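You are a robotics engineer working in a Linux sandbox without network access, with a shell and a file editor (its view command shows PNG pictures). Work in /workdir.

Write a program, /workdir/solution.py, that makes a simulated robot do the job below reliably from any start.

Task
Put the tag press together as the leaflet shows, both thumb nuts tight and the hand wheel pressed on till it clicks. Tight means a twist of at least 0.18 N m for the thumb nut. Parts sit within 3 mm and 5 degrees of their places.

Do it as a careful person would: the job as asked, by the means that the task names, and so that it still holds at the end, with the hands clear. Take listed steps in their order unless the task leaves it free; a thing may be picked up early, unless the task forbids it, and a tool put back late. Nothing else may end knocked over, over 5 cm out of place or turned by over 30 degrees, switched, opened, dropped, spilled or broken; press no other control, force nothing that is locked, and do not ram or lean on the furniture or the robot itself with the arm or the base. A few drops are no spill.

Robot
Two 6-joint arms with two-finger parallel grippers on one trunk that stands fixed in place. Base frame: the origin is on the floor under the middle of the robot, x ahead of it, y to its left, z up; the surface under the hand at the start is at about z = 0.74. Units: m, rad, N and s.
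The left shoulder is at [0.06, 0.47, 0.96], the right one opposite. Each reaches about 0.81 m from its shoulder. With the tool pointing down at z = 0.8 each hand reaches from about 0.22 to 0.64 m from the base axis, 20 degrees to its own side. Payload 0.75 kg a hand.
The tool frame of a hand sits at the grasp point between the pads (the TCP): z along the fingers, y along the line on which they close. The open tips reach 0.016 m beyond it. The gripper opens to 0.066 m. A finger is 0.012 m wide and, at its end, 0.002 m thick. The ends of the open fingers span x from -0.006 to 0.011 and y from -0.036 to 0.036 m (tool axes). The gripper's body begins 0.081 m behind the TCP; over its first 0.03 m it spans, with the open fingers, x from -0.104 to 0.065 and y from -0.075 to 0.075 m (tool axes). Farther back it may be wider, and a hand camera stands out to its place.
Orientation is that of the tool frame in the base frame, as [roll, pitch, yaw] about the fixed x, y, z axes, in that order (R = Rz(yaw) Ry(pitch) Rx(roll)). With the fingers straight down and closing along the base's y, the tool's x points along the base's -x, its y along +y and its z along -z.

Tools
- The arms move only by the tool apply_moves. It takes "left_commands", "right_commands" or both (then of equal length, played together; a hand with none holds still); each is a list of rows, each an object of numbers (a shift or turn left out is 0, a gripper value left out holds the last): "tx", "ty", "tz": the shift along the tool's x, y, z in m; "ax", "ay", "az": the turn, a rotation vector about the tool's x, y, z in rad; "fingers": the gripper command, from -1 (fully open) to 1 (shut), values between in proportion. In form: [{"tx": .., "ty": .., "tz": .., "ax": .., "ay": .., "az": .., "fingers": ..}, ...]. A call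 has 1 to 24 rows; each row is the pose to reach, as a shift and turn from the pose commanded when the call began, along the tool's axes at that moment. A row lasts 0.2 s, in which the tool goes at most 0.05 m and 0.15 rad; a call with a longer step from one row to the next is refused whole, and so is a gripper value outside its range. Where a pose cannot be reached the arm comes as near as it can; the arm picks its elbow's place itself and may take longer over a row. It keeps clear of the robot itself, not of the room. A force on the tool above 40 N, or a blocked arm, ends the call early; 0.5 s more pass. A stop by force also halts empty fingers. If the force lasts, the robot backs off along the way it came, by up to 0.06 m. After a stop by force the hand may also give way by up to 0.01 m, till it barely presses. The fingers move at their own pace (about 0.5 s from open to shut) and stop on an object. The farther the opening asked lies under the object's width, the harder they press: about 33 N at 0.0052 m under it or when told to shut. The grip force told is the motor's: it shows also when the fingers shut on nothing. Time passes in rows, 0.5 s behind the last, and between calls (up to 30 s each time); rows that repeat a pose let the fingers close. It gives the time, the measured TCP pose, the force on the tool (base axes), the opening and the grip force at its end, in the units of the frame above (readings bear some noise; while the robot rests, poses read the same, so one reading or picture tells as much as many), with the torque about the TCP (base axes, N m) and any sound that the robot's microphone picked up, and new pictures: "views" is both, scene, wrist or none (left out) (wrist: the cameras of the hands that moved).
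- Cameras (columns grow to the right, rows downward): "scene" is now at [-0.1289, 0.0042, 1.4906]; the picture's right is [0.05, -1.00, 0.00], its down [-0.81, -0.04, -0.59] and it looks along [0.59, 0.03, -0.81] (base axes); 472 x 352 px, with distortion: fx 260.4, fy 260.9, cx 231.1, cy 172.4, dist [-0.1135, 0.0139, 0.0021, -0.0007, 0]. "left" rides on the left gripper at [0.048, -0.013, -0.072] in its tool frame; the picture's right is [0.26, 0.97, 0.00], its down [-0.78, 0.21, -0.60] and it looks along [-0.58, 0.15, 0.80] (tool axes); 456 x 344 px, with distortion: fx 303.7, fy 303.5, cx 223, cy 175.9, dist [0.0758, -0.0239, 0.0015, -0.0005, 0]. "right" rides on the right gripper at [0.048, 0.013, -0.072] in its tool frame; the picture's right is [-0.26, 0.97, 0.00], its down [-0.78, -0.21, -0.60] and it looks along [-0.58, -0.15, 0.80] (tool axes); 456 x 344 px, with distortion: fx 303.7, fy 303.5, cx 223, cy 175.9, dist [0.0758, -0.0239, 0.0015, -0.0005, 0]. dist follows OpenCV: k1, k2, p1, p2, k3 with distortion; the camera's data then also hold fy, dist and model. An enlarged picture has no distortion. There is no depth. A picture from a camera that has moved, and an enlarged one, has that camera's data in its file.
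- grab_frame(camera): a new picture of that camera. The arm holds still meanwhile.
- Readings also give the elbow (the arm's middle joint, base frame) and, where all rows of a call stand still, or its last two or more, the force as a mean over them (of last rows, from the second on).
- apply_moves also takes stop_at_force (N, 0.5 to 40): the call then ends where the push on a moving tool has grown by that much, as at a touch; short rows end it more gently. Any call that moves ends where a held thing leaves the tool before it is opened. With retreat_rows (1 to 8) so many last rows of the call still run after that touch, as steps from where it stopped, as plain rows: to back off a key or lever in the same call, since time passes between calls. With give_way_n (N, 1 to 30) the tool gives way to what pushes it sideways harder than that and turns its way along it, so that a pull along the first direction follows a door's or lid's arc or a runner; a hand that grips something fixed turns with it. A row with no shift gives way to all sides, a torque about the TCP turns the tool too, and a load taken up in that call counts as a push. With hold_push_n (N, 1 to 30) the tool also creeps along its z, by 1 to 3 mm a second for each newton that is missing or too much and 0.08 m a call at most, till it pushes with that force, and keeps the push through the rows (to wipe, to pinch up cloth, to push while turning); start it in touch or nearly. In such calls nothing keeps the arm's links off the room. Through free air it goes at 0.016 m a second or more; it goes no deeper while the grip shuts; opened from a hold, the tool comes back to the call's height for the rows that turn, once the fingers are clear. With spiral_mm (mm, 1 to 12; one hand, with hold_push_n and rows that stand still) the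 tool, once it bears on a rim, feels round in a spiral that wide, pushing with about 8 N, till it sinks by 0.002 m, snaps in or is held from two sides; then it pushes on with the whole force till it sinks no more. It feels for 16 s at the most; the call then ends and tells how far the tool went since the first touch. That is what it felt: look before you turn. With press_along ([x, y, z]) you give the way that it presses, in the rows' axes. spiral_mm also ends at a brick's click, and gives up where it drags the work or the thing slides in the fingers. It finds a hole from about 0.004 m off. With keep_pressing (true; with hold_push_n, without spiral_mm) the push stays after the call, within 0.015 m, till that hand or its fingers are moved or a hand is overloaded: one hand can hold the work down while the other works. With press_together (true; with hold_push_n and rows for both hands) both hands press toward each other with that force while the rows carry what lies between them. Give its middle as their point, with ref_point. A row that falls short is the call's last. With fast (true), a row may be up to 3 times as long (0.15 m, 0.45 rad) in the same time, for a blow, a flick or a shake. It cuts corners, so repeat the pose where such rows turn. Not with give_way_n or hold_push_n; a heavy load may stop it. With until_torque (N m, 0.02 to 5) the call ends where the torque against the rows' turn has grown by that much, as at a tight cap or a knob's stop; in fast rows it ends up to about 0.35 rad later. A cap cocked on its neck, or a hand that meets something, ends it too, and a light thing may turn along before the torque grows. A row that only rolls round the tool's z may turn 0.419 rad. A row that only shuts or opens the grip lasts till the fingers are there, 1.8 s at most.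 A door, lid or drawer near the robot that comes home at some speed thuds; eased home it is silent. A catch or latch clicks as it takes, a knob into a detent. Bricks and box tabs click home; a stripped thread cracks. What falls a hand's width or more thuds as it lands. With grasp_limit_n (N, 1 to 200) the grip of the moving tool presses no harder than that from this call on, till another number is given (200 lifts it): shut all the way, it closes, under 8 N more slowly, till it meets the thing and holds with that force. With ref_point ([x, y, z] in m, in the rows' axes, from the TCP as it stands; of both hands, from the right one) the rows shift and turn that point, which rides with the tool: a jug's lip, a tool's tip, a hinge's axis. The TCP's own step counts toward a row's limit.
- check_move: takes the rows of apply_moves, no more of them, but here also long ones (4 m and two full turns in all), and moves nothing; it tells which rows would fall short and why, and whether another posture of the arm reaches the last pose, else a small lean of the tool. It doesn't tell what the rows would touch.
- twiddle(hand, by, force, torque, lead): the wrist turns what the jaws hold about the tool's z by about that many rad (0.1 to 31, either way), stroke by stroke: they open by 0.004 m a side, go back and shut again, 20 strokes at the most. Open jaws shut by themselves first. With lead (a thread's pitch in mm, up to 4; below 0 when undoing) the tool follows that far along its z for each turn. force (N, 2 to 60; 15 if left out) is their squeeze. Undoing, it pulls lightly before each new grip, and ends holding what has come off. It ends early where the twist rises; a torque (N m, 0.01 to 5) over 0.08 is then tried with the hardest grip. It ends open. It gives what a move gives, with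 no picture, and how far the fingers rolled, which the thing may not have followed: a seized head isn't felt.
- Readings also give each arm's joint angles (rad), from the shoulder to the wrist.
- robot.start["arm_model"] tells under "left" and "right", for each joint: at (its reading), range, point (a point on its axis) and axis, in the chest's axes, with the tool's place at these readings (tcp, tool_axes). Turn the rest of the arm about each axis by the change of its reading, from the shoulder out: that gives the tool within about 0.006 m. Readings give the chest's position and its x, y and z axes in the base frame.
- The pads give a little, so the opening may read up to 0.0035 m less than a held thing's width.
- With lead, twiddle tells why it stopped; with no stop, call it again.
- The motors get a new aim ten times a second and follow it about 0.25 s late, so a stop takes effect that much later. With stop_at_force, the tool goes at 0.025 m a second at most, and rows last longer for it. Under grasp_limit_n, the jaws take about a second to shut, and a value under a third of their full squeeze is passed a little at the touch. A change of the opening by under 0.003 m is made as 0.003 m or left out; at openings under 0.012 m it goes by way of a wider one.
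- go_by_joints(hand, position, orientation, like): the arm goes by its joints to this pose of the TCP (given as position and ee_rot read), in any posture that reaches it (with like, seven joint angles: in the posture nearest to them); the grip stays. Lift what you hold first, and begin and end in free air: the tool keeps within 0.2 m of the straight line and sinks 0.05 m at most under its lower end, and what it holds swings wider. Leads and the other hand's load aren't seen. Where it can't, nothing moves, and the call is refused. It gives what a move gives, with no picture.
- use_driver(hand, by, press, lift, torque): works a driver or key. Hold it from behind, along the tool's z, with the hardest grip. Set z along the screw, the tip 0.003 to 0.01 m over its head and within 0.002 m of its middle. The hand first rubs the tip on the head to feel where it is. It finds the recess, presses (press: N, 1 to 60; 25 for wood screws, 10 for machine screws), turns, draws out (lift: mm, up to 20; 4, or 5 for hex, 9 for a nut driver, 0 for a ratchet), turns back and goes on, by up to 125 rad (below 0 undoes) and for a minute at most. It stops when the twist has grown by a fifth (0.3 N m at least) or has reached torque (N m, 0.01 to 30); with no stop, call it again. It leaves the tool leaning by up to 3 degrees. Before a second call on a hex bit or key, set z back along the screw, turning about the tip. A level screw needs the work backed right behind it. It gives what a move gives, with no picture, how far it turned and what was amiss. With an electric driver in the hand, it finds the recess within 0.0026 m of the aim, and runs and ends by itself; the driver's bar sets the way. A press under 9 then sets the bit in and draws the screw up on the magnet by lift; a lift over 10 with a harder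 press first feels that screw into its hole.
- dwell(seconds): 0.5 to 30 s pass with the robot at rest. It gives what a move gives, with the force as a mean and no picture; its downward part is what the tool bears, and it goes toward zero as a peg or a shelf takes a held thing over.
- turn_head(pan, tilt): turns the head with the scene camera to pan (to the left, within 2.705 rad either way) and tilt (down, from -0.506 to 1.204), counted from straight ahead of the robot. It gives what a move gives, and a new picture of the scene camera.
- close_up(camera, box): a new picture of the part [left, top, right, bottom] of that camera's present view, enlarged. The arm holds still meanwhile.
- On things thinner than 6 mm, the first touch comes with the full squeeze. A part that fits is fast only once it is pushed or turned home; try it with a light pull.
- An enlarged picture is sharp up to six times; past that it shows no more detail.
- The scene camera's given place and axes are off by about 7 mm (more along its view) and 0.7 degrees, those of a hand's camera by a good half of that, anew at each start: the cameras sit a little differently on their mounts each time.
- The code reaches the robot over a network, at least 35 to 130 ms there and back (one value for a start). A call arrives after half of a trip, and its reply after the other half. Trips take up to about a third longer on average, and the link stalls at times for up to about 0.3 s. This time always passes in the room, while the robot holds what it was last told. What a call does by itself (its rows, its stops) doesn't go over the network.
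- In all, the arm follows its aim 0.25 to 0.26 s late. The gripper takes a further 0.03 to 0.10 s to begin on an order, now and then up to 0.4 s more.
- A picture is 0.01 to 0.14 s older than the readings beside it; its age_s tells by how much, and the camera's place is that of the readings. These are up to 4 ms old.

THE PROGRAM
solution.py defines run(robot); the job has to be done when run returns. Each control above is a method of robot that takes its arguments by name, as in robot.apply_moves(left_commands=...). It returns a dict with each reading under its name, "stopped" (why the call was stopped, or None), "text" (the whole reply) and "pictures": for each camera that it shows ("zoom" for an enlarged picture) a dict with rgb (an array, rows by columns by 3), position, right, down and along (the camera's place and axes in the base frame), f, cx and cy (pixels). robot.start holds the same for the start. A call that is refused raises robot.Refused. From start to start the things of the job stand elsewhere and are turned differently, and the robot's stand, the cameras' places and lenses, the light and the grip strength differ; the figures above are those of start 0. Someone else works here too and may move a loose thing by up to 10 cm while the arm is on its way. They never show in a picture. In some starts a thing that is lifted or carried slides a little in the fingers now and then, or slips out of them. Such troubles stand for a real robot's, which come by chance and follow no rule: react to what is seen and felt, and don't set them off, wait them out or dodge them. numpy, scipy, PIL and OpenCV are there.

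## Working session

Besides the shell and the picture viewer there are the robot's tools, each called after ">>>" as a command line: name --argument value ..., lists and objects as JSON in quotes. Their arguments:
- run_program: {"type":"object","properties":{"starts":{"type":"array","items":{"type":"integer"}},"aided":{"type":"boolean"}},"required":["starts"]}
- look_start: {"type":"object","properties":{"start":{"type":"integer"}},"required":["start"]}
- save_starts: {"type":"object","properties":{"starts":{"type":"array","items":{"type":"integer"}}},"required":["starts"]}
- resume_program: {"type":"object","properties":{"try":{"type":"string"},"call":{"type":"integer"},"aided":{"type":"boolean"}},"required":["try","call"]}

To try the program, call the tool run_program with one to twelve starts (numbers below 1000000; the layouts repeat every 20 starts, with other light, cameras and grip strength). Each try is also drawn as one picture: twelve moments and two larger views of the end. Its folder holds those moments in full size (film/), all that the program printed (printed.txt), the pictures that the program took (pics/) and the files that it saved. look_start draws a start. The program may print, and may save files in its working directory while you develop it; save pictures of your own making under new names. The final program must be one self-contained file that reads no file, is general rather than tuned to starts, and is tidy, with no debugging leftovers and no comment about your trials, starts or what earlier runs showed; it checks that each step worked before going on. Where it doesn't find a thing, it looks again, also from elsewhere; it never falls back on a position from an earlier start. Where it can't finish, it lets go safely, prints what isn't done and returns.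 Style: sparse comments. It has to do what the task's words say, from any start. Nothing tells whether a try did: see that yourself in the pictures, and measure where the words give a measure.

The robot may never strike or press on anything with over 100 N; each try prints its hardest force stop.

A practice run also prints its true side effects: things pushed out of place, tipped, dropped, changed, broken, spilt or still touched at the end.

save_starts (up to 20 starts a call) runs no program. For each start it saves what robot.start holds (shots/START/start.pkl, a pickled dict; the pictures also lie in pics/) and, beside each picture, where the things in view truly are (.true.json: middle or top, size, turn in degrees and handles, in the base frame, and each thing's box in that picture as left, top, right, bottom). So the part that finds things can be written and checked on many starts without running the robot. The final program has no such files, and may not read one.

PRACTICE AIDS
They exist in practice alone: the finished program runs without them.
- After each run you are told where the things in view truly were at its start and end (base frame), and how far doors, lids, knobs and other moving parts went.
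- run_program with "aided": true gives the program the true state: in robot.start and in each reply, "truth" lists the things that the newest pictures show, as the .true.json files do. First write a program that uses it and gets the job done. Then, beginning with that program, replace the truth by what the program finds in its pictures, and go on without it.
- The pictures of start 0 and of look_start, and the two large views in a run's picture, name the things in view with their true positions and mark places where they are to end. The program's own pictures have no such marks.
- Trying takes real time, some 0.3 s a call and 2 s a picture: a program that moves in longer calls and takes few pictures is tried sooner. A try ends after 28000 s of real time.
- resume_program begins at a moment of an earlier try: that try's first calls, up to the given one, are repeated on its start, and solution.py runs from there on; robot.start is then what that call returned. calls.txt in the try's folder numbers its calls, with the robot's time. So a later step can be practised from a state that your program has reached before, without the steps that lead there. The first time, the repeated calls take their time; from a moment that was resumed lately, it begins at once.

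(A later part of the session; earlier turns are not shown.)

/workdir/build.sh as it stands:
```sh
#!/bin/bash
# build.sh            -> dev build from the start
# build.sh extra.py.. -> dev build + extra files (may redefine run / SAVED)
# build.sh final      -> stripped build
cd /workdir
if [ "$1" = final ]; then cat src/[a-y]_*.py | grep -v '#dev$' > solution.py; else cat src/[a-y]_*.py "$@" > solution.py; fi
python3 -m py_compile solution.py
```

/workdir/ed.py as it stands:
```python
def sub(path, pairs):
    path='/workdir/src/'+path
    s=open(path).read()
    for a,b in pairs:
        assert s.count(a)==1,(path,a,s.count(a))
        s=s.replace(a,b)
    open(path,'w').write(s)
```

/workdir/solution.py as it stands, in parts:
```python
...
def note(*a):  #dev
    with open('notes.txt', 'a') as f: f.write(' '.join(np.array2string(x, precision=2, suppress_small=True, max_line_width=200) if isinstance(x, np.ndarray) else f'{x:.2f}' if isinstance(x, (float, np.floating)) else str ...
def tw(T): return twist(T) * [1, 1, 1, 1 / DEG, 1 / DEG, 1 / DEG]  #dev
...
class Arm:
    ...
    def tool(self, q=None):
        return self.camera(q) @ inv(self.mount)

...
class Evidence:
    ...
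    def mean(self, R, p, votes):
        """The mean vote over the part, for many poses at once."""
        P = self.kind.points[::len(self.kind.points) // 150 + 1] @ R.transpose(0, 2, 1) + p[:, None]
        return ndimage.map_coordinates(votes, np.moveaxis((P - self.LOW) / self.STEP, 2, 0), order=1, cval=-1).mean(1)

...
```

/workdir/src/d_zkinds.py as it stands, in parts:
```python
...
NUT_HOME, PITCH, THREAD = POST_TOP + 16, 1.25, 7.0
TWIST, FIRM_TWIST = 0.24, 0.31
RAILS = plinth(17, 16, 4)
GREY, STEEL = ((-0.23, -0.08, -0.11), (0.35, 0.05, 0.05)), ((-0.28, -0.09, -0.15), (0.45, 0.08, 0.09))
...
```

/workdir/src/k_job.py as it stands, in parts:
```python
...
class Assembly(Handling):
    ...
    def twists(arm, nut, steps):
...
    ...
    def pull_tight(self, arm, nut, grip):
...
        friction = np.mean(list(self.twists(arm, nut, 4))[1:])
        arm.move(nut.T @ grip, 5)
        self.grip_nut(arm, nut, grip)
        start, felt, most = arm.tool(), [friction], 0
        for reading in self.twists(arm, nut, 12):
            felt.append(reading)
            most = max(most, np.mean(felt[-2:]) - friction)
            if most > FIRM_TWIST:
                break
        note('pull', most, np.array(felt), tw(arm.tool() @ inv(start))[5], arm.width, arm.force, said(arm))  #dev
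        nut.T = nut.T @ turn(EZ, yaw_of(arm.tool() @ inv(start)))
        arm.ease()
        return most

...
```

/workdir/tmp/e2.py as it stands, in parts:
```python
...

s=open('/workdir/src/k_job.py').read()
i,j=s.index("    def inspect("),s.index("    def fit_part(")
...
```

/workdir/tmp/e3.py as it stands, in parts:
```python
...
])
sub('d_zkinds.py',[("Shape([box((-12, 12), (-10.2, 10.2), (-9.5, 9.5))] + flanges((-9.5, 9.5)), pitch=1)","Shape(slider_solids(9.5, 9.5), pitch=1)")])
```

```bash
cd /workdir && python3 - <<'E'
from ed import sub
sub('d_zkinds.py', [("TWIST, FIRM_TWIST = 0.24, 0.31\n", "TWIST, FIRM_TWIST = 0.24, 0.33\n")])
sub('k_job.py', [
("""        start, felt, most = arm.tool(), [friction], 0
        for reading in self.twists(arm, nut, 12):
            felt.append(reading)
            most = max(most, np.mean(felt[-2:]) - friction)
            if most > FIRM_TWIST:
                break
        note('pull', most, np.array(felt), tw(""", """        start, most = arm.tool(), 0
        for reading in self.twists(arm, nut, 12):
            note('  felt', reading - friction)  #dev
            most = max(most, reading - friction)
            if most > FIRM_TWIST:
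                break
        note('pull', most, friction, tw("""),
])
E
./build.sh final && python3 lint.py; wc solution.py; sed -n 1,620p solution.py | cut -c1-200 | head -c 29000
```

```text
unused ['_']
undefined []
local recognise {'free'}
2271 lines
  2270  14515 112507 solution.py
"""Puts the tag press together. Lengths are in mm except in the calls to the robot."""
import cv2
import numpy as np
from scipy import ndimage
from scipy.spatial import ConvexHull
from scipy.spatial.transform import Rotation

DEG = np.pi / 180
EX, EY, EZ = np.eye(3)
DOWN = np.diag([-1.0, 1.0, -1.0])


# ---------------------------------------------------------------- poses

def rot(v):
    return cv2.Rodrigues(np.asarray(v, float))[0]


def rotvec(R):
    return Rotation.from_matrix(R[:3, :3]).as_rotvec()


def pose(p=(0, 0, 0), R=None):
    T = np.eye(4)
    T[:3, 3] = p
    if R is not None:
        T[:3, :3] = R
    return T


def turn(axis, angle):
    return pose(R=rot(np.asarray(axis, float) * angle))


def raised(T, height):
    return pose((0, 0, height)) @ T


def backed(T, distance):
    """A tool pose drawn back along its fingers."""
    return T @ pose((0, 0, -distance))


def inv(T):
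    return pose(-T[:3, :3].T @ T[:3, 3], T[:3, :3].T)


def apply(T, P):
    return np.asarray(P, float) @ T[:3, :3].T + T[:3, 3]


def unit(v):
    v = np.asarray(v, float)
    return v / (np.linalg.norm(v, axis=-1, keepdims=True) + 1e-12)


def wrap(a, period=2 * np.pi):
    return (a + period / 2) % period - period / 2


def twist(T):
    return np.r_[T[:3, 3], rotvec(T)]


def screw(x):
    return pose(x[:3], rot(x[3:]))


def offset(T, base):
    """The shift and the turn, in the outer axes, that take the pose base to T."""
    return np.r_[T[:3, 3] - base[:3, 3], rotvec(T[:3, :3] @ base[:3, :3].T)]


def nudged(T, x):
    return pose(T[:3, 3] + x[:3], rot(x[3:]) @ T[:3, :3])


def yaw_of(T):
    return np.arctan2(T[1, 0], T[0, 0])


def align(a, b):
    """The smallest rotation that takes direction a to direction b."""
    a, b = unit(a), unit(b)
    c = np.cross(a, b)
    return rot(unit(c) * np.arctan2(np.linalg.norm(c), a @ b))


# ---------------------------------------------------------------- solids

class Solid:
    """A convex polyhedron. A smooth one shows only its outline, a plain one no edges at all."""

    def __init__(self, points, kind='sharp'):
        self.points = np.asarray(points, float)
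        hull = ConvexHull(self.points)
        eq = hull.equations
        self.planes = eq[np.unique(eq.round(4), axis=0, return_index=True)[1]]
        self.faces, self.kind, self.round = hull.simplices, kind, None
        self.lines = []
        for i, (face, near) in enumerate(zip(hull.simplices, hull.neighbors)):
            for k, j in enumerate(near):
                if kind != 'plain' and j > i and eq[i, :3] @ eq[j, :3] < 0.999:
                    self.lines.append((*self.points[np.delete(face, k)], eq[i, :3], eq[j, :3]))

    def moved(self, T):
        solid = Solid(apply(T, self.points), self.kind)
        if self.round:
            solid.round = (*apply(T, self.round[:2]), self.round[2])
        return solid


def box(x, y, z, kind='sharp'):
    return Solid([(a, b, c) for a in x for b in y for c in z], kind)


def circle(centre, axis, radius, n):
    """Points on a circle and the tangents there."""
    R = align(EZ, axis) if axis[2] > -0.99 else np.diag([1., -1, -1])
    a = (np.arange(n) + 0.5) * 2 * np.pi / n
    out = np.c_[np.cos(a), np.sin(a), 0 * a] @ R.T
    return np.asarray(centre, float) + radius * out, np.cross(axis, out)


def cylinder(a, b, radius, end_radius=None):
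    a, b = np.asarray(a, float), np.asarray(b, float)
    radii = radius, end_radius or radius
    axis = unit(b - a)
    s = Solid(np.vstack([circle(c, axis, r, 16)[0] for c, r in zip((a, b), radii)]), 'plain')
    s.round = a, b, radii
    return s


class Shape:
    """A union of solids, with sample points on its true edges. Rings are further round edges.

    Paint, if given, is a set of points within and the tint that they have to show.
    """

    def __init__(self, solids, rings=(), pitch=2.0, paint=None):
        self.solids, self.pitch, self.paint = solids, pitch, paint
        self.planes = np.vstack([s.planes for s in solids])
        self.first = np.cumsum([0] + [len(s.planes) for s in solids[:-1]])
        self.points = np.vstack([s.points for s in solids])
        self.low, self.high = self.points.min(0), self.points.max(0)
        rings, rows = list(rings), [np.zeros((0, 13))]
        for s in solids:
            for a, b, n1, n2 in s.lines:
                n = max(1, int(np.linalg.norm(b - a) / pitch))
                p = a + (b - a) * ((np.arange(n) + 0.5) / n)[:, None]
                smooth = s.kind == 'smooth' or n1 @ n2 > 0.85
                rows.append(np.c_[p, np.tile(np.r_[unit(b - a), n1, n2, smooth], (n, 1))])
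            if s.round:
                a, b, radii = s.round
                rings += [(c, unit(b - a), r) for c, r in zip((a, b), radii)]
        rows = np.vstack(rows)
        P, D, u = rows[:, :3], rows[:, 3:6], rows[:, 6:9]
        filled = sum(self.holds(P + 0.2 * (np.cos(a) * u + np.sin(a) * np.cross(D, u))).astype(int)
                     for a in (np.arange(16) + 0.5) * np.pi / 8)
        rows = [rows[np.where(rows[:, 12] > 0, filled <= 8, (filled != 8) & (filled < 15))]]
        for c, axis, r in rings:
            p, d = circle(c, np.asarray(axis, float), r, max(12, int(2 * np.pi * r / pitch)))
            rows.append(np.c_[p, d, np.zeros((len(p), 7))])
        self.rows = np.vstack(rows)

    def depth(self, P):
        """About how far the points lie outside the shape (below 0: inside)."""
        d = P @ self.planes[:, :3].T + self.planes[:, 3]
        return np.maximum.reduceat(d, self.first, axis=1).min(axis=1)

    def holds(self, P):
        return self.depth(P) < 0

    def hides(self, eye, P, grow=-0.15):
        """Which points are hidden from the eye by this shape."""
        n = self.planes[:, :3].astype(np.float32)
        gap = (grow - self.planes[:, 3] - self.planes[:, :3] @ eye).astype(np.float32)
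        rate = (P - eye).astype(np.float32) @ n.T
        rate[rate == 0] = 1e-9
        t = gap / rate
        enter = np.maximum.reduceat(np.where(rate < 0, t, 0), self.first, axis=1)
        leave = np.minimum.reduceat(np.where(rate > 0, t, 1), self.first, axis=1)
        return (np.maximum(enter, 0) < np.minimum(leave, 1)).any(axis=1)

    def edges(self, eye):
        """The edge and outline samples that the shape itself doesn't hide from the eye."""
        rows = self.rows
        facing = [((eye - rows[:, :3]) * rows[:, k:k + 3]).sum(1) for k in (6, 9)]
        rows = rows[(rows[:, 12] == 0) | (facing[0] * facing[1] < 0)]
        P, D = [rows[:, :3]], [rows[:, 3:6]]
        for s in self.solids:
            if s.round:
                a, b, (ra, rb) = s.round
                axis = unit(b - a)
                off = (eye - a) - axis * ((eye - a) @ axis)
                c = ra / (np.linalg.norm(off) + 1e-9)
                if c < 0.9:
                    n = max(1, int(np.linalg.norm(b - a) / self.pitch))
                    k = ((np.arange(n) + 0.5) / n)[:, None]
                    for sign in (-1, 1):
                        out = c * unit(off) + sign * np.sqrt(1 - c * c) * np.cross(axis, unit(off))
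                        p, q = a + ra * out, b + rb * out
                        P.append(p + (q - p) * k)
                        D.append(np.tile(unit(q - p), (n, 1)))
        P, D = np.vstack(P), np.vstack(D)
        seen = ~self.hides(eye, P)
        return P[seen], D[seen]


# ---------------------------------------------------------------- pictures

class View:
    """One picture. Poses that go with it are in the camera's axes: right, down, along."""

    def __init__(self, pic):
        self.rgb = np.asarray(pic['rgb'])[..., :3].astype(np.uint8)
        self.h, self.w = self.rgb.shape[:2]
        self.f = np.array([pic['f'], pic.get('fy', pic['f'])], float)
        self.c = np.array([pic['cx'], pic['cy']], float)
        self.dist = np.asarray(pic.get('dist', np.zeros(5)), float)
        R = Rotation.from_matrix(np.array([pic['right'], pic['down'], pic['along']]).T).as_matrix()
        self.told = pose(1000 * np.asarray(pic['position'], float), R)
        smooth = cv2.GaussianBlur(self.rgb.astype(np.float32), (0, 0), 0.7)
        log = np.log(smooth + 12)
        r, g, b = np.moveaxis(log, 2, 0)
        self.tone = np.dstack([(r + g + b) / 3, 1.2 * (r - g), 1.2 * (g - b)]).astype(np.float32)
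        self._maps = {}

    def project(self, P):
        z = np.maximum(P[..., 2], 1.0)
        x, y = P[..., 0] / z, P[..., 1] / z
        k1, k2, p1, p2, k3 = self.dist
        r2 = np.minimum(x * x + y * y, 2.0)
        k = 1 + r2 * (k1 + r2 * (k2 + r2 * k3))
        return np.stack([x * k + 2 * p1 * x * y + p2 * (r2 + 2 * x * x),
                         y * k + p1 * (r2 + 2 * y * y) + 2 * p2 * x * y], -1) * self.f + self.c

    def rays(self, uv):
        K = np.array([[self.f[0], 0, self.c[0]], [0, self.f[1], self.c[1]], [0, 0, 1]])
        xy = cv2.undistortPoints(np.asarray(uv, float).reshape(-1, 1, 2), K, self.dist)[:, 0]
        return np.c_[xy, np.ones(len(xy))]

    def inside(self, uv, margin=3):
        return ((uv >= margin) & (uv <= [self.w - 1 - margin, self.h - 1 - margin])).all(-1)

    def sample(self, image, uv):
        uv = uv.astype(np.float32)
        return cv2.remap(image, uv[..., 0], uv[..., 1], cv2.INTER_LINEAR, borderMode=cv2.BORDER_REPLICATE)

    def widened(self, blur):
        """Edge strength from 0 to 1 for eight directions of the normal, spread over blur pixels."""
        if blur not in self._maps:
            gx = cv2.Sobel(self.tone, cv2.CV_32F, 1, 0, scale=0.125)
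            gy = cv2.Sobel(self.tone, cv2.CV_32F, 0, 1, scale=0.125)
            disc = cv2.getStructuringElement(cv2.MORPH_ELLIPSE, (2 * blur + 1, 2 * blur + 1))
            maps = []
            for a in np.arange(8) * np.pi / 8:
                c, s = float(np.cos(a)), float(np.sin(a))
                across, along = np.linalg.norm(gx * c + gy * s, axis=2), np.linalg.norm(gy * c - gx * s, axis=2)
                e = cv2.GaussianBlur(np.maximum(across - 1.5 * along, 0), (0, 0), 0.8)
                e = cv2.GaussianBlur(cv2.dilate(e / (e + 0.02), disc), (0, 0), blur / 2)
                maps.append(np.pad(e, 1, constant_values=0.2))
            self._maps[blur] = np.array(maps)
        return self._maps[blur]

    def outline(self, shape, T, others=()):
        """Visible edge samples of a shape at pose T: model points, pixels and unit normals."""
        P, D = shape.edges(inv(T)[:3, 3])
        C = apply(T, P)
        uv = self.project(C)
        keep = (C[:, 2] > 15) & self.inside(uv)
        for other, U, grow in others:
            if keep.any():
                back = inv(U)
                keep[keep] = ~other.hides(back[:3, 3], apply(back, C[keep]), grow)
        P, D, C, uv = P[keep], D[keep], C[keep], uv[keep]
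        d = self.project(C + 0.5 * D @ T[:3, :3].T) - uv
        size = np.linalg.norm(d, axis=1)
        keep = size * C[:, 2] / self.f[0] > 0.15
        return P[keep], uv[keep], (d / (size[:, None] + 1e-9))[keep][:, ::-1] * [1, -1]

    def find_edges(self, uv, normal, reach):
        """Offsets and strengths of the three strongest edges along each normal."""
        s = np.arange(-reach - 2, reach + 3)
        line = uv[:, None] + normal[:, None] * s[None, :, None]
        side = (normal[:, ::-1] * [1, -1])[:, None]
        tone = sum(self.sample(self.tone, line + k * side) for k in (-1.5, 0, 1.5)) / 3
        g = np.linalg.norm(tone[:, 2:] - tone[:, :-2], axis=2) / 2
        a, b, c = g[:, :-2], g[:, 1:-1], g[:, 2:]
        peak = np.where((b >= a) & (b > c), b, 0)
        offset = s[2:-2] + 0.5 * (a - c) / np.minimum(a - 2 * b + c, -1e-9)
        best = np.argsort(-peak, axis=1)[:, :3]
        return np.take_along_axis(offset, best, 1), np.take_along_axis(peak, best, 1)

    def cover(self, shape, T):
        """The pixels that a shape covers."""
        mask = np.zeros((self.h, self.w), np.uint8)
        for s in shape.solids:
            C = apply(T, s.points)
            if C[:, 2].min() > 5:
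                cv2.fillConvexPoly(mask, cv2.convexHull(np.round(self.project(C) * 4).astype(np.int32)), 1, shift=2)
        return mask > 0


# ---------------------------------------------------------------- fitting shapes to pictures

class Fit:
    def __init__(self, T, score=0.0, count=0, info=None):
        self.T, self.score, self.count, self.info = T, score, count, info


def spread(shift, angle):
    """The information matrix of a guess with these standard deviations (mm, degrees), one or three each."""
    return np.diag(1 / np.r_[np.ones(3) * shift, np.ones(3) * angle * DEG] ** 2)


def edge_rows(view, cam, T, P, normal):
    """Pixels of the points, and how they move along their normals as the pose T is nudged."""
    C = apply(inv(cam) @ T, P)
    z = np.maximum(C[:, 2], 1)
    n = normal * view.f
    g = np.c_[n / z[:, None], -(n * C[:, :2]).sum(1) / z ** 2] @ cam[:3, :3].T
    return view.project(C), np.c_[g, np.cross(P @ T[:3, :3].T, g)]


def painted(shot, P, tint):
    """Of those of the points that are in view, the share whose tone, weighted by the tint, is over 1."""
    view, cam, others = shot
    uv = view.project(apply(inv(cam), P))
    seen = view.inside(uv)
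    for shape, T, grow in others:
        seen &= ~shape.hides(apply(inv(T), cam[:3, 3]), apply(inv(T), P), grow + 1)
    return (view.sample(view.tone, uv[None, seen]) @ tint > 1).mean() if seen.sum() > 10 else 1.0


def refine(shots, shape, T, prior, guess=None, reaches=(6, 3, 2)):
    """Fits a shape's pose to the edges in several pictures, each as (view, its pose, occluders)."""
    guess = T if guess is None else guess
    H, score, count = 0 * prior, 0.0, 0
    for reach in reaches:
        found = []
        for view, cam, others in shots:
            back = inv(cam)
            P, uv, normal = view.outline(shape, back @ T, [(s, back @ U, g) for s, U, g in others])
            if len(P):
                found.append((view, cam, P, uv, normal) + view.find_edges(uv, normal, reach + 1))
        count = sum(len(f[2]) for f in found)
        if count < 8:
            return Fit(T, 0.0, count, 0 * prior)
        for width in np.geomspace(reach + 1, max(reach / 2, 1.3), 4):
            H, b, score = 0 * prior, -prior @ offset(T, guess), 0.0
            for view, cam, P, uv, normal, shifts, strength in found:
                now, J = edge_rows(view, cam, T, P, normal)
                gap = shifts - ((now - uv) * normal).sum(1)[:, None]
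                weight = strength / (strength + 0.02) * np.maximum(1 - (gap / width) ** 2, 0) ** 2
                weight[strength < 0.008] = 0
                k = np.arange(len(P)), weight.argmax(1)
                w = weight[k] * min(1.0, 60 / len(P) + 0.1)
                H = H + (J.T * w) @ J / (width / 2) ** 2
                b = b + (J.T * w) @ gap[k] / (width / 2) ** 2
                score += weight[k].sum()
            T = nudged(T, np.linalg.solve(H + prior, b))
    if shape.paint:
        score *= min(painted(shots[0], apply(T, shape.paint[0]), shape.paint[1]) + 0.05, 1) ** 3
    return Fit(T, score / count, count, H)


def best_shifts(view, uv, normal, reach, blur):
    """Scores every shift of an outline by up to reach pixels. Returns the scores and the step."""
    step = max(1, int(blur))
    maps = view.widened(blur)
    bins = np.round(np.arctan2(normal[:, 1], normal[:, 0]) / (np.pi / 8)).astype(int) % 8
    s = np.arange(-(reach // step), reach // step + 1) * step
    x = np.clip(np.round(uv[:, 0]).astype(int)[:, None] + s + 1, 0, view.w + 1)
    y = np.clip(np.round(uv[:, 1]).astype(int)[:, None] + s + 1, 0, view.h + 1)
    return maps[bins[:, None, None], y[:, :, None], x[:, None, :]].mean(0), s


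def peaks(score, count, apart=2):
    """Rows and columns of the highest local peaks."""
    score = np.where(score >= cv2.dilate(score, np.ones((3, 3), np.uint8)), score, -1)
    found = []
    while len(found) < count and score.max() > 0:
        row, col = np.unravel_index(score.argmax(), score.shape)
        score[max(row - apart, 0):row + apart + 1, max(col - apart, 0):col + apart + 1] = -1
        found.append((row, col))
    return found


def search(shot, shape, guesses, reach, prior, keep=4, blur=2):
    """Slides each guessed pose over the picture, and refines the best matches."""
    view, cam, others = shot
    back = inv(cam)
    others = [(s, back @ U, g) for s, U, g in others]
    starts = []
    for T in guesses:
        P, uv, normal = view.outline(shape, back @ T, others)
        if len(P) < 12:
            continue
        every = max(1, len(P) // 200)
        score, s = best_shifts(view, uv[::every], normal[::every], reach, blur)
        depth = np.median(apply(back @ T, P)[:, 2])
        for r, c in peaks(score, 3):
            shift = cam[:3, :3] @ np.r_[[s[c], s[r]] / view.f * depth, 0]
            starts.append((score[r, c], pose(shift) @ T, T))
    starts.sort(key=lambda e: -e[0])
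    fits = [refine([shot], shape, T, prior, guess, (3 * blur, 4, 2)) for _, T, guess in starts[:keep]]
    return sorted(fits, key=lambda f: -f.score) or [Fit(guesses[0], info=0 * prior)]


def on_level(view, cam, pixel, height):
    """The point at this height that a pixel shows."""
    ray = cam[:3, :3] @ view.rays(pixel)[0]
    return cam[:3, 3] + ray * (height - cam[2, 3]) / min(ray[2], -0.05)


def likeness(tone, colour):
    return np.exp(-0.5 * (((tone - colour[0]) / colour[1]) ** 2).sum(-1))


# ---------------------------------------------------------------- the things, as drawn in the leaflet

SIDES = (-1, 1)
TABLE_HEIGHT, BOARD_THICKNESS = 740.0, 6.0
POST_TOP, STUD_TOP, STUD = 100.0, 121.5, np.array([20.0, -43.0])
SILL, REST, SHAFT = 24.0, 53.0, 5.0


def frame_shape():
    arc = np.arange(4) * np.pi / 6
    solids = [Solid([(i * (82.8 + 1.8 * np.cos(u) * np.cos(v)), j * (59.8 + 1.8 * np.cos(u) * np.sin(v)),
                      6 + k * (4.2 + 1.8 * np.sin(u)))
                     for i in SIDES for j in SIDES for k in SIDES for u in arc for v in arc[::3]], 'smooth')]
    for j in SIDES:
        x, y = j * STUD
        solids += [box((-12.3, 12.3), (36 * j, 50 * j), (12, SILL)),
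                   cylinder((x, y, POST_TOP), (x, y, STUD_TOP - 0.8), 3.8),
                   cylinder((x, y, STUD_TOP - 0.8), (x, y, STUD_TOP), 3.8, 3.0)]
        for i in SIDES:
            solids += [Solid([(i * x, j * y, z) for x in (12.3, 28) for y in (36, 50) for z in (12, 98.1)]
                             + [(i * x, j * y, POST_TOP) for x in (13.7, 28) for y in (37.4, 48.6)]),
                       box((34.2 * i, 81.5 * i), (20.2 * j, 33.2 * j), (12, REST)),
                       box((62 * i, 81.5 * i), (29.4 * j, 33.2 * j), (REST, 55.6))]
    return Shape(solids, pitch=2.5)


def slider_solids(half, top):
    """What a bearing and a block have in common: a core up to top, and flanges with a lead-in below."""
    outline = (11, -half), (13, -half), (16, 3 - half), (16, half), (11, half)
    core = (10.8, -half), (12, 1.2 - half), (12, top)
    return ([Solid([(i * x, j * y, z) for x, z in outline for y in (7.3, 10.2)]) for i in SIDES for j in SIDES]
            + [box((-12, 12), (7.3 * j, 10.2 * j), (-half, top)) for j in SIDES]
            + [Solid([(i * x, y, z) for x, z in core for i in SIDES for y in (-7.3, 7.3)])])


def bearing_shape():
    prongs = [Solid([(i * x, y, z) for x in (5.2, 12) for y in (-10.2, 10.2) for z in (-16, 23.8)]
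                    + [(i * x, y, 26) for x in (7.4, 12) for y in (-10.2, 10.2)]) for i in SIDES]
    return Shape(prongs + slider_solids(26, -16), pitch=1.5)


def roller_shape(reach):
    return Shape([cylinder((0, -31.7, 0), (0, 31.7, 0), 14), cylinder((0, 0.3 - reach, 0), (0, -31.7, 0), SHAFT),
                  cylinder((0, 31.7, 0), (0, 56.7, 0), SHAFT)], pitch=1.5)


def nut_shape():
    body = Solid([(14 * np.cos(a), 14 * np.sin(a), z) for a in np.arange(12) * np.pi / 6 for z in (-4, 8)])
    return Shape([body, cylinder((0, 0, -8), (0, 0, -4), 8)], [((0, 0, 8 * k), EZ, 4.3) for k in SIDES], pitch=1)


def wheel_shape():
    return Shape([cylinder((0, 0, -22), (0, 0, -6), 10), cylinder((0, 0, -6), (0, 0, 4.2), 27),
                  cylinder((0, 0, 4.2), (0, 0, 6), 27, 25.2)], [((0, 0, 6), EZ, 20)], pitch=1.5)


def plate_shape(x, y, tint, holes=()):
    within = np.mgrid[3 - x:x - 2:4, 3 - y:y - 2:4, :1].reshape(3, -1).T
    rings = [((*c, 4 * j), EZ, 4.7) for c in holes for j in SIDES]
    return Shape([box((-x, x), (-y, y), (-4, 4))], rings, paint=(within, tint))


def plinth(x, y, height):
    return Shape([box((-x, x), (-y, y), (0, height), 'plain')])


FRAME = frame_shape()
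BOARD_HALF, BOARD_MIDDLE = np.array([145.0, 280.0]), np.array([-10.0, 0.0])
BOARD = Shape([box(*(BOARD_MIDDLE + np.outer(SIDES, BOARD_HALF)).T, (-BOARD_THICKNESS, 0))], pitch=5)
WORK_AREA = Shape([box((-400, 165), (-700, 700), (-BOARD_THICKNESS, 0), 'plain')])
WORLD = np.eye(4)
LEVELS = -BOARD_THICKNESS, 0, 12, REST + 8, POST_TOP + 8
LEAFLET_FOOT, LEAFLET_LEAN = 154.0, 0.36


# ---------------------------------------------------------------- the hand

PAD, TIP = np.array([2.9, 0.0, 8.0]), np.array([2.9, 0.0, 16.0])
FULL_OPENING = 66.0


def finger_tip(side, width, kind):
    return Solid([(x, side * (width / 2 + 0.2 + y), 16 - 40 * d) for d in (0, 1)
                  for x in (-2.1 - 13.1 * d, 7.9 + 10.7 * d) for y in (3.2 * d, 1.1 + 12.6 * d)], kind)


def finger_tips(width):
    shape = Shape([finger_tip(j, width, 'smooth') for j in SIDES], pitch=0.8)
    shape.rows = shape.rows[shape.rows[:, 2] > -4]
    return shape


def finger_solids(width):
    solids = []
    for j in SIDES:
        w = width / 2
        solids += [finger_tip(j, width, 'plain'),
                   Solid([(x, j * (w + y), -24) for x in (-15.2, 18.6) for y in (3.2, 17)]
                         + [(x, j * (w + y), -36) for x in (-19.5, 22) for y in (4.2, 23)]
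                         + [(x, j * (w + y), -54) for x in (-26, 24) for y in (5.6, 27)], 'plain'),
                   Solid([(x, j * (w + y), z) for y in (5, 26.5)
                          for x, z in ((20, -33), (29, -39), (32.5, -46), (31, -53), (20, -58))], 'plain'),
                   box((-19, 25), (j * (w + 5.6), j * (w + 27)), (-80, -54), 'plain')]
    return solids


def palm_solids(camera):
    x, y, z = camera
    return [box((-21, 27), (-76, 76), (-110, -79), 'plain'), box((-30, 35), (-45, 45), (-110, -88), 'plain'),
            box((20, x + 15), (y - 12, y + 12), (z - 17, z + 7), 'plain'),
            box((-106, -30), (-24, 24), (-145, -96), 'plain'), box((-32, 32), (-28, 28), (-215, -110), 'plain')]


def surface_points(solids, pitch):
    """Points on the solids' faces, about pitch apart."""
    out = []
    for s in solids:
        for a, b, c in s.points[s.faces]:
            n = int(max(np.linalg.norm(b - a), np.linalg.norm(c - a), np.linalg.norm(c - b)) / pitch * 2) + 1
            u, v = np.meshgrid(np.arange(n + 1), np.arange(n + 1))
            keep = u + v <= n
            out.append(a + np.outer(u[keep] / n, b - a) + np.outer(v[keep] / n, c - a))
    P = np.vstack(out)
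    P = P[np.unique(np.round(P / pitch), axis=0, return_index=True)[1]]
    return np.vstack([P] + [s.points for s in solids])


# ---------------------------------------------------------------- kinds of parts

class Grip:
    """The tool's pose in a part's axes: pads at centre, closing along across, fingers along toward."""

    def __init__(self, centre, across, toward, width, cost=0.0):
        across, toward = unit(across), unit(toward)
        self.T = pose(centre, np.c_[np.cross(across, toward), across, toward]) @ pose(-PAD)
        self.width, self.cost = width, cost


def grips(centres, across, toward, width, tilts):
    """Grips at each (centre, cost), tilted about the closing line, with the hand either way round."""
    return [Grip(c, way * np.asarray(across), rot(np.asarray(across) * tilt * DEG) @ toward, width, cost)
            for c, cost in centres for tilt in tilts for way in SIDES]


def turns(axis, count):
    return [turn(axis, 2 * np.pi * k / count) for k in range(count)]


class Kind:
    """A kind of part. Its twins are the turns that change nothing, its lies the ways it can rest on a top.

    It goes into a seat along way, past rims that begin so many mm short of the seat. It may lie ready on a stand.
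    A round part turns freely about its axis; a long one may come to lie in the press shifted along its length.
    """

    def __init__(self, name, shape, colour, twins, lies, grips, seats, rims,
                 way=-EZ, axis=0 * EZ, length=0 * EZ, stand=None, lift=0):
        self.name, self.shape, self.grips, self.stand, self.lift = name, shape, grips, stand, lift
        self.seats, self.rims, self.way, self.axis, self.length = seats, rims, way, axis, length
        self.colour, self.twins = np.array(colour), np.array(twins)
        self.lies = [pose((0, 0, -apply(T, shape.points)[:, 2].min())) @ T for T in lies]
        self.radius = np.linalg.norm(shape.points, axis=1).max()
        self.points = surface_points(shape.solids, 4)
        self.tools = self.twins[None] @ np.array([g.T for g in grips])[:, None]

    def yaws(self, lie, step):
        """Turns about the vertical that give different looks."""
        turned = lie @ self.twins @ inv(lie)
        return np.arange(0, 2 * np.pi / (turned[:, 2, 2] > 0.999).sum() - 1e-6, step * DEG)

    def near_seats(self):
        """Poses in a seat, short of it, or shifted there."""
        shifts = np.arange(-48, 49, 12) if self.length.any() else [0]
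        return [pose(s * self.length - d * self.way) @ T
                for T in self.seats for d in np.arange(0, self.rims[0] + 8, 8) for s in shifts]

    def nearest(self, T, like):
        """The twin of a pose that is turned least against another pose."""
        return T @ self.twins[np.einsum('ij,nji->n', like[:3, :3].T @ T[:3, :3], self.twins[:, :3, :3]).argmax()]

    def levelled(self, T):
        """The nearest pose that lies flat (on a top at height 0), and the angle to it."""
        ups = np.array([(lie @ self.twins)[:, 2, :3] for lie in self.lies])
        i, j = np.unravel_index((ups @ T[2, :3]).argmax(), ups.shape[:2])
        up = T[:3, :3] @ ups[i, j]
        return pose((*T[:2, 3], self.lies[i][2, 3]), align(up, EZ) @ T[:3, :3]), np.arccos(min(up[2], 1))


class Part:
    def __init__(self, kind, T):
        self.kind, self.T, self.seat, self.fast = kind, T, None, False


UPRIGHT, ON_SIDE, ON_END, UPSIDE_DOWN = np.eye(4), turn(EX, np.pi / 2), turn(EY, np.pi / 2), turn(EX, np.pi)
ANY_FACE = UPRIGHT, ON_SIDE, ON_END, UPSIDE_DOWN
HALF_TURN = turns(EZ, 2)
TILTS = range(-60, 61, 5)
ROLLER_GRIPS = [((0, y, 2.5), abs(y) / 40) for y in (-20, -10, 0, 10, 20)]
FLATS, NUT_GRIP, NUT_OPENING = rot(EZ * 15 * DEG) @ EY, 5.5, 46
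NUT_HOME, PITCH, THREAD = POST_TOP + 16, 1.25, 7.0
```

```bash
cd /workdir && grep -n '#' solution.py | grep -v -- '-----' | cut -c1-170; echo ---; grep -n -i 'print(\|open(\|pickle\|truth\|sleep\|note(\|snap(\|record(\|checkpoint\|start [0-9]\|trial\|debug\|TODO' solution.py | cut -c1-170; echo ---; awk 'length > 120' solution.py | wc -l; sed -n '/    def grip_nut/,/    def brace/p' solution.py
```

```text
748:    # joint offsets, base, camera mount, sag of shoulder, elbow and wrist
751:    # how far the joints hang below their command, and how far friction holds them back either way
782:    # calibration
874:    # moving
1900:            # a brass block has to lean its foot outward to pass the end of the steel roller
2141:            # a weak grip slips before the nut is firm
2184:                # the arm counts as blocked if it trails too far; a push that slants outward spares its first joint
---
1451:        trials = [[refine([shot], tips, T, spread(0.7, 0.05), reaches=(3, 2)) for shot, tips in shots] for T in guesses]
1452:        best = max(trials, key=lambda fits: sum(fit.score for fit in fits))
2151:        print(f'A thumb nut is tight, at {pulls[-1]:.2f} N m.')
2254:                print(f'Trying again: {trouble}')
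2265:                print(f'The hands are not yet clear: {trouble}')
2266:        print(f'Not finished: {undone}, and the steps after it are not done.' if undone else 'The press is assembled.')
---
0
    def grip_nut(self, arm, nut, grip):
        """Shuts the fingers squarely on a nut that lies between them."""
        for tries in range(8):
            shot = self.shot(arm, arm.look(), [(self.press, WORLD)])
            fit = search(shot, NUT.shape, [nut.T], 24, spread((4, 4, 0.4), (0.1, 0.1, 5)), keep=3)[0]
            off = twist(inv(fit.T @ grip) @ arm.tool())
            if fit.score < 0.3:
                raise Trouble('the thumb nut is not between the fingers')
            nut.T = pose(fit.T[:3, 3], rot(EZ * yaw_of(fit.T)))
            off = np.abs(np.r_[off, arm.tool()[2, :3] @ off[:3]])
            if (off < np.array([3, 2.4, 3, 0.15, 0.15, 0.15, 2.2]) * (1 + tries / 10)).all():
                break
            arm.move(raised(nut.T @ grip, 8), 7)
            arm.move(nut.T @ grip, 5)
        else:
            raise Trouble('the hand did not get to the thumb nut')
        arm.open_to(0)
        if abs(arm.width - 27) > 3.5:
            raise Trouble('the fingers missed the thumb nut')

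    @staticmethod
    def stroke(arm, nut, angle):
        """Turns the gripped nut clockwise by up to this angle. Returns whether it came to a stand."""
        axis, start, left = pose(nut.T[:3, 3]), arm.tool(), max(nut.T[2, 3] - NUT_HOME, 0)
        moved = lambda a: raised(axis @ turn(EZ, -a) @ inv(axis), -min(a * PITCH / (2 * np.pi), left))
        step, pace = (7.5 * DEG, 50) if left > 2.5 else (5 * DEG, 30)
        angles = np.linspace(0, angle, round(angle / step) + 1)[1:]
        path = [arm.joints(arm.within_reach(moved(a) @ start)) for a in angles]
        rows, limit = arm.rows_along(arm.aims_for(path, -2 * EZ), pace), TWIST
        for some in np.array_split(rows, (len(rows) + 21) // 22):
            if stopped := arm.play(some, until_torque=limit):
                arm.ease()
                break
            limit = float(np.clip(TWIST + 0.17 - arm.moment[2], 0.12, TWIST))
        done = moved(angles[np.abs(np.array(path) - arm.q).sum(1).argmin()])
        nut.T = done @ nut.T
        if arm.width < 23 or np.linalg.norm((done @ start - arm.tool())[:3, 3]) > 8:
            raise Trouble('the hand has left the thumb nut')
        return bool(stopped) and 'torque' in stopped

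    @staticmethod
    def twists(arm, nut, steps):
        """Turns the hand clockwise round the nut in small steps, and gives the steady twist after each."""
        axis, start = pose(nut.T[:3, 3]), arm.tool()
        poses = [axis @ turn(EZ, -3 * DEG * (k + 1)) @ inv(axis) @ start for k in range(steps)]
        for aim in arm.aims_for([arm.joints(arm.within_reach(T)) for T in poses], -EZ):
            if arm.play([aim]):
                raise Trouble('the hand was stopped at the thumb nut')
            yield arm.moment[2]

    def pull_tight(self, arm, nut, grip):
        """Turns a seated nut on till it is firm. Returns the twist that it took, less the arm's own friction."""
        friction = np.mean(list(self.twists(arm, nut, 4))[1:])
        arm.move(nut.T @ grip, 5)
        self.grip_nut(arm, nut, grip)
        start, most = arm.tool(), 0
        for reading in self.twists(arm, nut, 12):
            most = max(most, reading - friction)
            if most > FIRM_TWIST:
                break
        nut.T = nut.T @ turn(EZ, yaw_of(arm.tool() @ inv(start)))
        arm.ease()
        return most

    def tighten(self, nut):
        """Runs a nut down stroke by stroke, and pulls it tight."""
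        arm, grip, first, sweep = best_sweep(self, nut.T[:3, 3])
        if not arm.sightings:
            self.calibrate(arm)
        at_start = lambda T: NUT.nearest(pose(T[:3, 3], rot(EZ * yaw_of(T))), first @ turn(EZ, -11 * DEG))
        turned = lambda T: wrap(yaw_of(first) - yaw_of(T) - 160 * DEG) + 160 * DEG
        self.tried.append((arm, first @ grip))
        arm.set_opening(NUT_OPENING)
        for T in (viewing(first @ grip, nut.T), backed(first @ grip, 25)):
            self.travel(arm, T)
            self.locate(arm, nut, known=True)
        if np.linalg.norm((nut.T - NUT.seats[nut.seat])[:2, 3]) > 7:
            nut.seat = None
            raise Trouble('the thumb nut has come off its stud')
        nut.T, down, pulls = at_start(nut.T), False, [0]
        arm.move(nut.T @ grip, 6)
        for _ in range(int(20 * np.pi / sweep) + 5):
            if down:
                pulls.append(self.pull_tight(arm, nut, grip))
                down = pulls[-1] > 0.08
            else:
                self.grip_nut(arm, nut, grip)
                down = self.stroke(arm, nut, sweep - turned(nut.T))
            arm.open_to(NUT_OPENING)
            # a weak grip slips before the nut is firm
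            if tight := pulls[-1] > FIRM_TWIST or min(pulls[-2:]) > TWIST:
                break
            back, nut.T = turned(nut.T) - turned(at_start(nut.T)), at_start(nut.T)
            marks = np.r_[back / DEG - 8:20:-20, 12, 5, 0]
            arm.run([arm.joints(arm.within_reach(nut.T @ turn(EZ, -a * DEG) @ grip)) for a in marks], 100)
        arm.move(backed(arm.tool(), 30))
        self.locate(arm, nut, known=True)
        if not tight or nut.T[2, 3] > NUT_HOME + 2.5:
            raise Trouble('the thumb nut is not tight')
        print(f'A thumb nut is tight, at {pulls[-1]:.2f} N m.')
        nut.fast = True

    def brace(self, arm):
```

```bash
cd /workdir && sed -i 's/\btrials\b/attempts/g' src/*.py && grep -n "attempts" src/*.py | cut -c1-160; ./build.sh final && python3 lint.py; awk 'length > 120' solution.py; rm -rf tmp/src_ctx12a; cp -r src tmp/src_ctx12a; cp solution.py tmp/final_a.py
```

```text
src/h_bench.py:180:        attempts = [[refine([shot], tips, T, spread(0.7, 0.05), reaches=(3, 2)) for shot, tips in shots] for T in guesses]
src/h_bench.py:181:        best = max(attempts, key=lambda fits: sum(fit.score for fit in fits))
src/h_bench.py:183:        for fits in sorted(attempts, key=lambda fits: -sum(fit.score for fit in fits))[:6]: note('tips', np.array([f.score for f in fits]), n
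unused ['_']
undefined []
local recognise {'free'}
1451         attempts = [[refine([shot], tips, T, spread(0.7, 0.05), reaches=(3, 2)) for shot, tips in shots] for T in guesses]
2271 lines
        attempts = [[refine([shot], tips, T, spread(0.7, 0.05), reaches=(3, 2)) for shot, tips in shots] for T in guesses]
```

```bash
cd /workdir && sed -i 's/\battempts\b/pairs/g' src/h_bench.py && sed -n 170,192p src/h_bench.py | cut -c1-140; ./build.sh final && python3 lint.py; rm -rf tmp/src_ctx12a; cp -r src tmp/src_ctx12a; cp solution.py tmp/final_a.py
```

```text
            raise Trouble(f'the {arm.name} hand could not see the frame')
        arm.mount = pose(-self.find_fingers(arm, views)) @ arm.told_mount
        note('calibrated', arm.name, arm.errors[:6] / DEG, arm.errors[6:9], arm.errors[9:12] / DEG, arm.errors[12:15], arm.errors[15:] / DEG

    @staticmethod
    def find_fingers(arm, views):
        """How far the fingertips lie from where the hand's camera expects them."""
        shots = [((view, arm.told_mount, []), tips) for view, tips in views]
        depths = [pose(d * arm.told_mount[:3, 2]) for d in range(-24, 25, 2)]
        guesses = [fit.T for shot, tips in shots for fit in search(shot, tips, depths, 40, spread(6, 0.05), keep=8)[:3]]
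        pairs = [[refine([shot], tips, T, spread(0.7, 0.05), reaches=(3, 2)) for shot, tips in shots] for T in guesses]
        best = max(pairs, key=lambda fits: sum(fit.score for fit in fits))
        info = [fit.info[:3, :3] + 0.1 * np.eye(3) for fit in best]
        for fits in sorted(pairs, key=lambda fits: -sum(fit.score for fit in fits))[:6]: note('tips', np.array([f.score for f in fits]), np.
        for (shot, tips), fit in zip(shots, best): snap('tips', shot[0], shot[1], [(tips, fit.T)], f'{fit.score:.2f}')  #dev
        return np.linalg.solve(sum(info), sum(w @ fit.T[:3, 3] for w, fit in zip(info, best)))

    def look_from(self, arm, T):
        if not arm.sightings:
            self.calibrate(arm)
        arm.set_opening(FULL_OPENING)
        self.travel(arm, T)
        view = arm.look()
unused ['_']
undefined []
local recognise {'free'}
2271 lines
```

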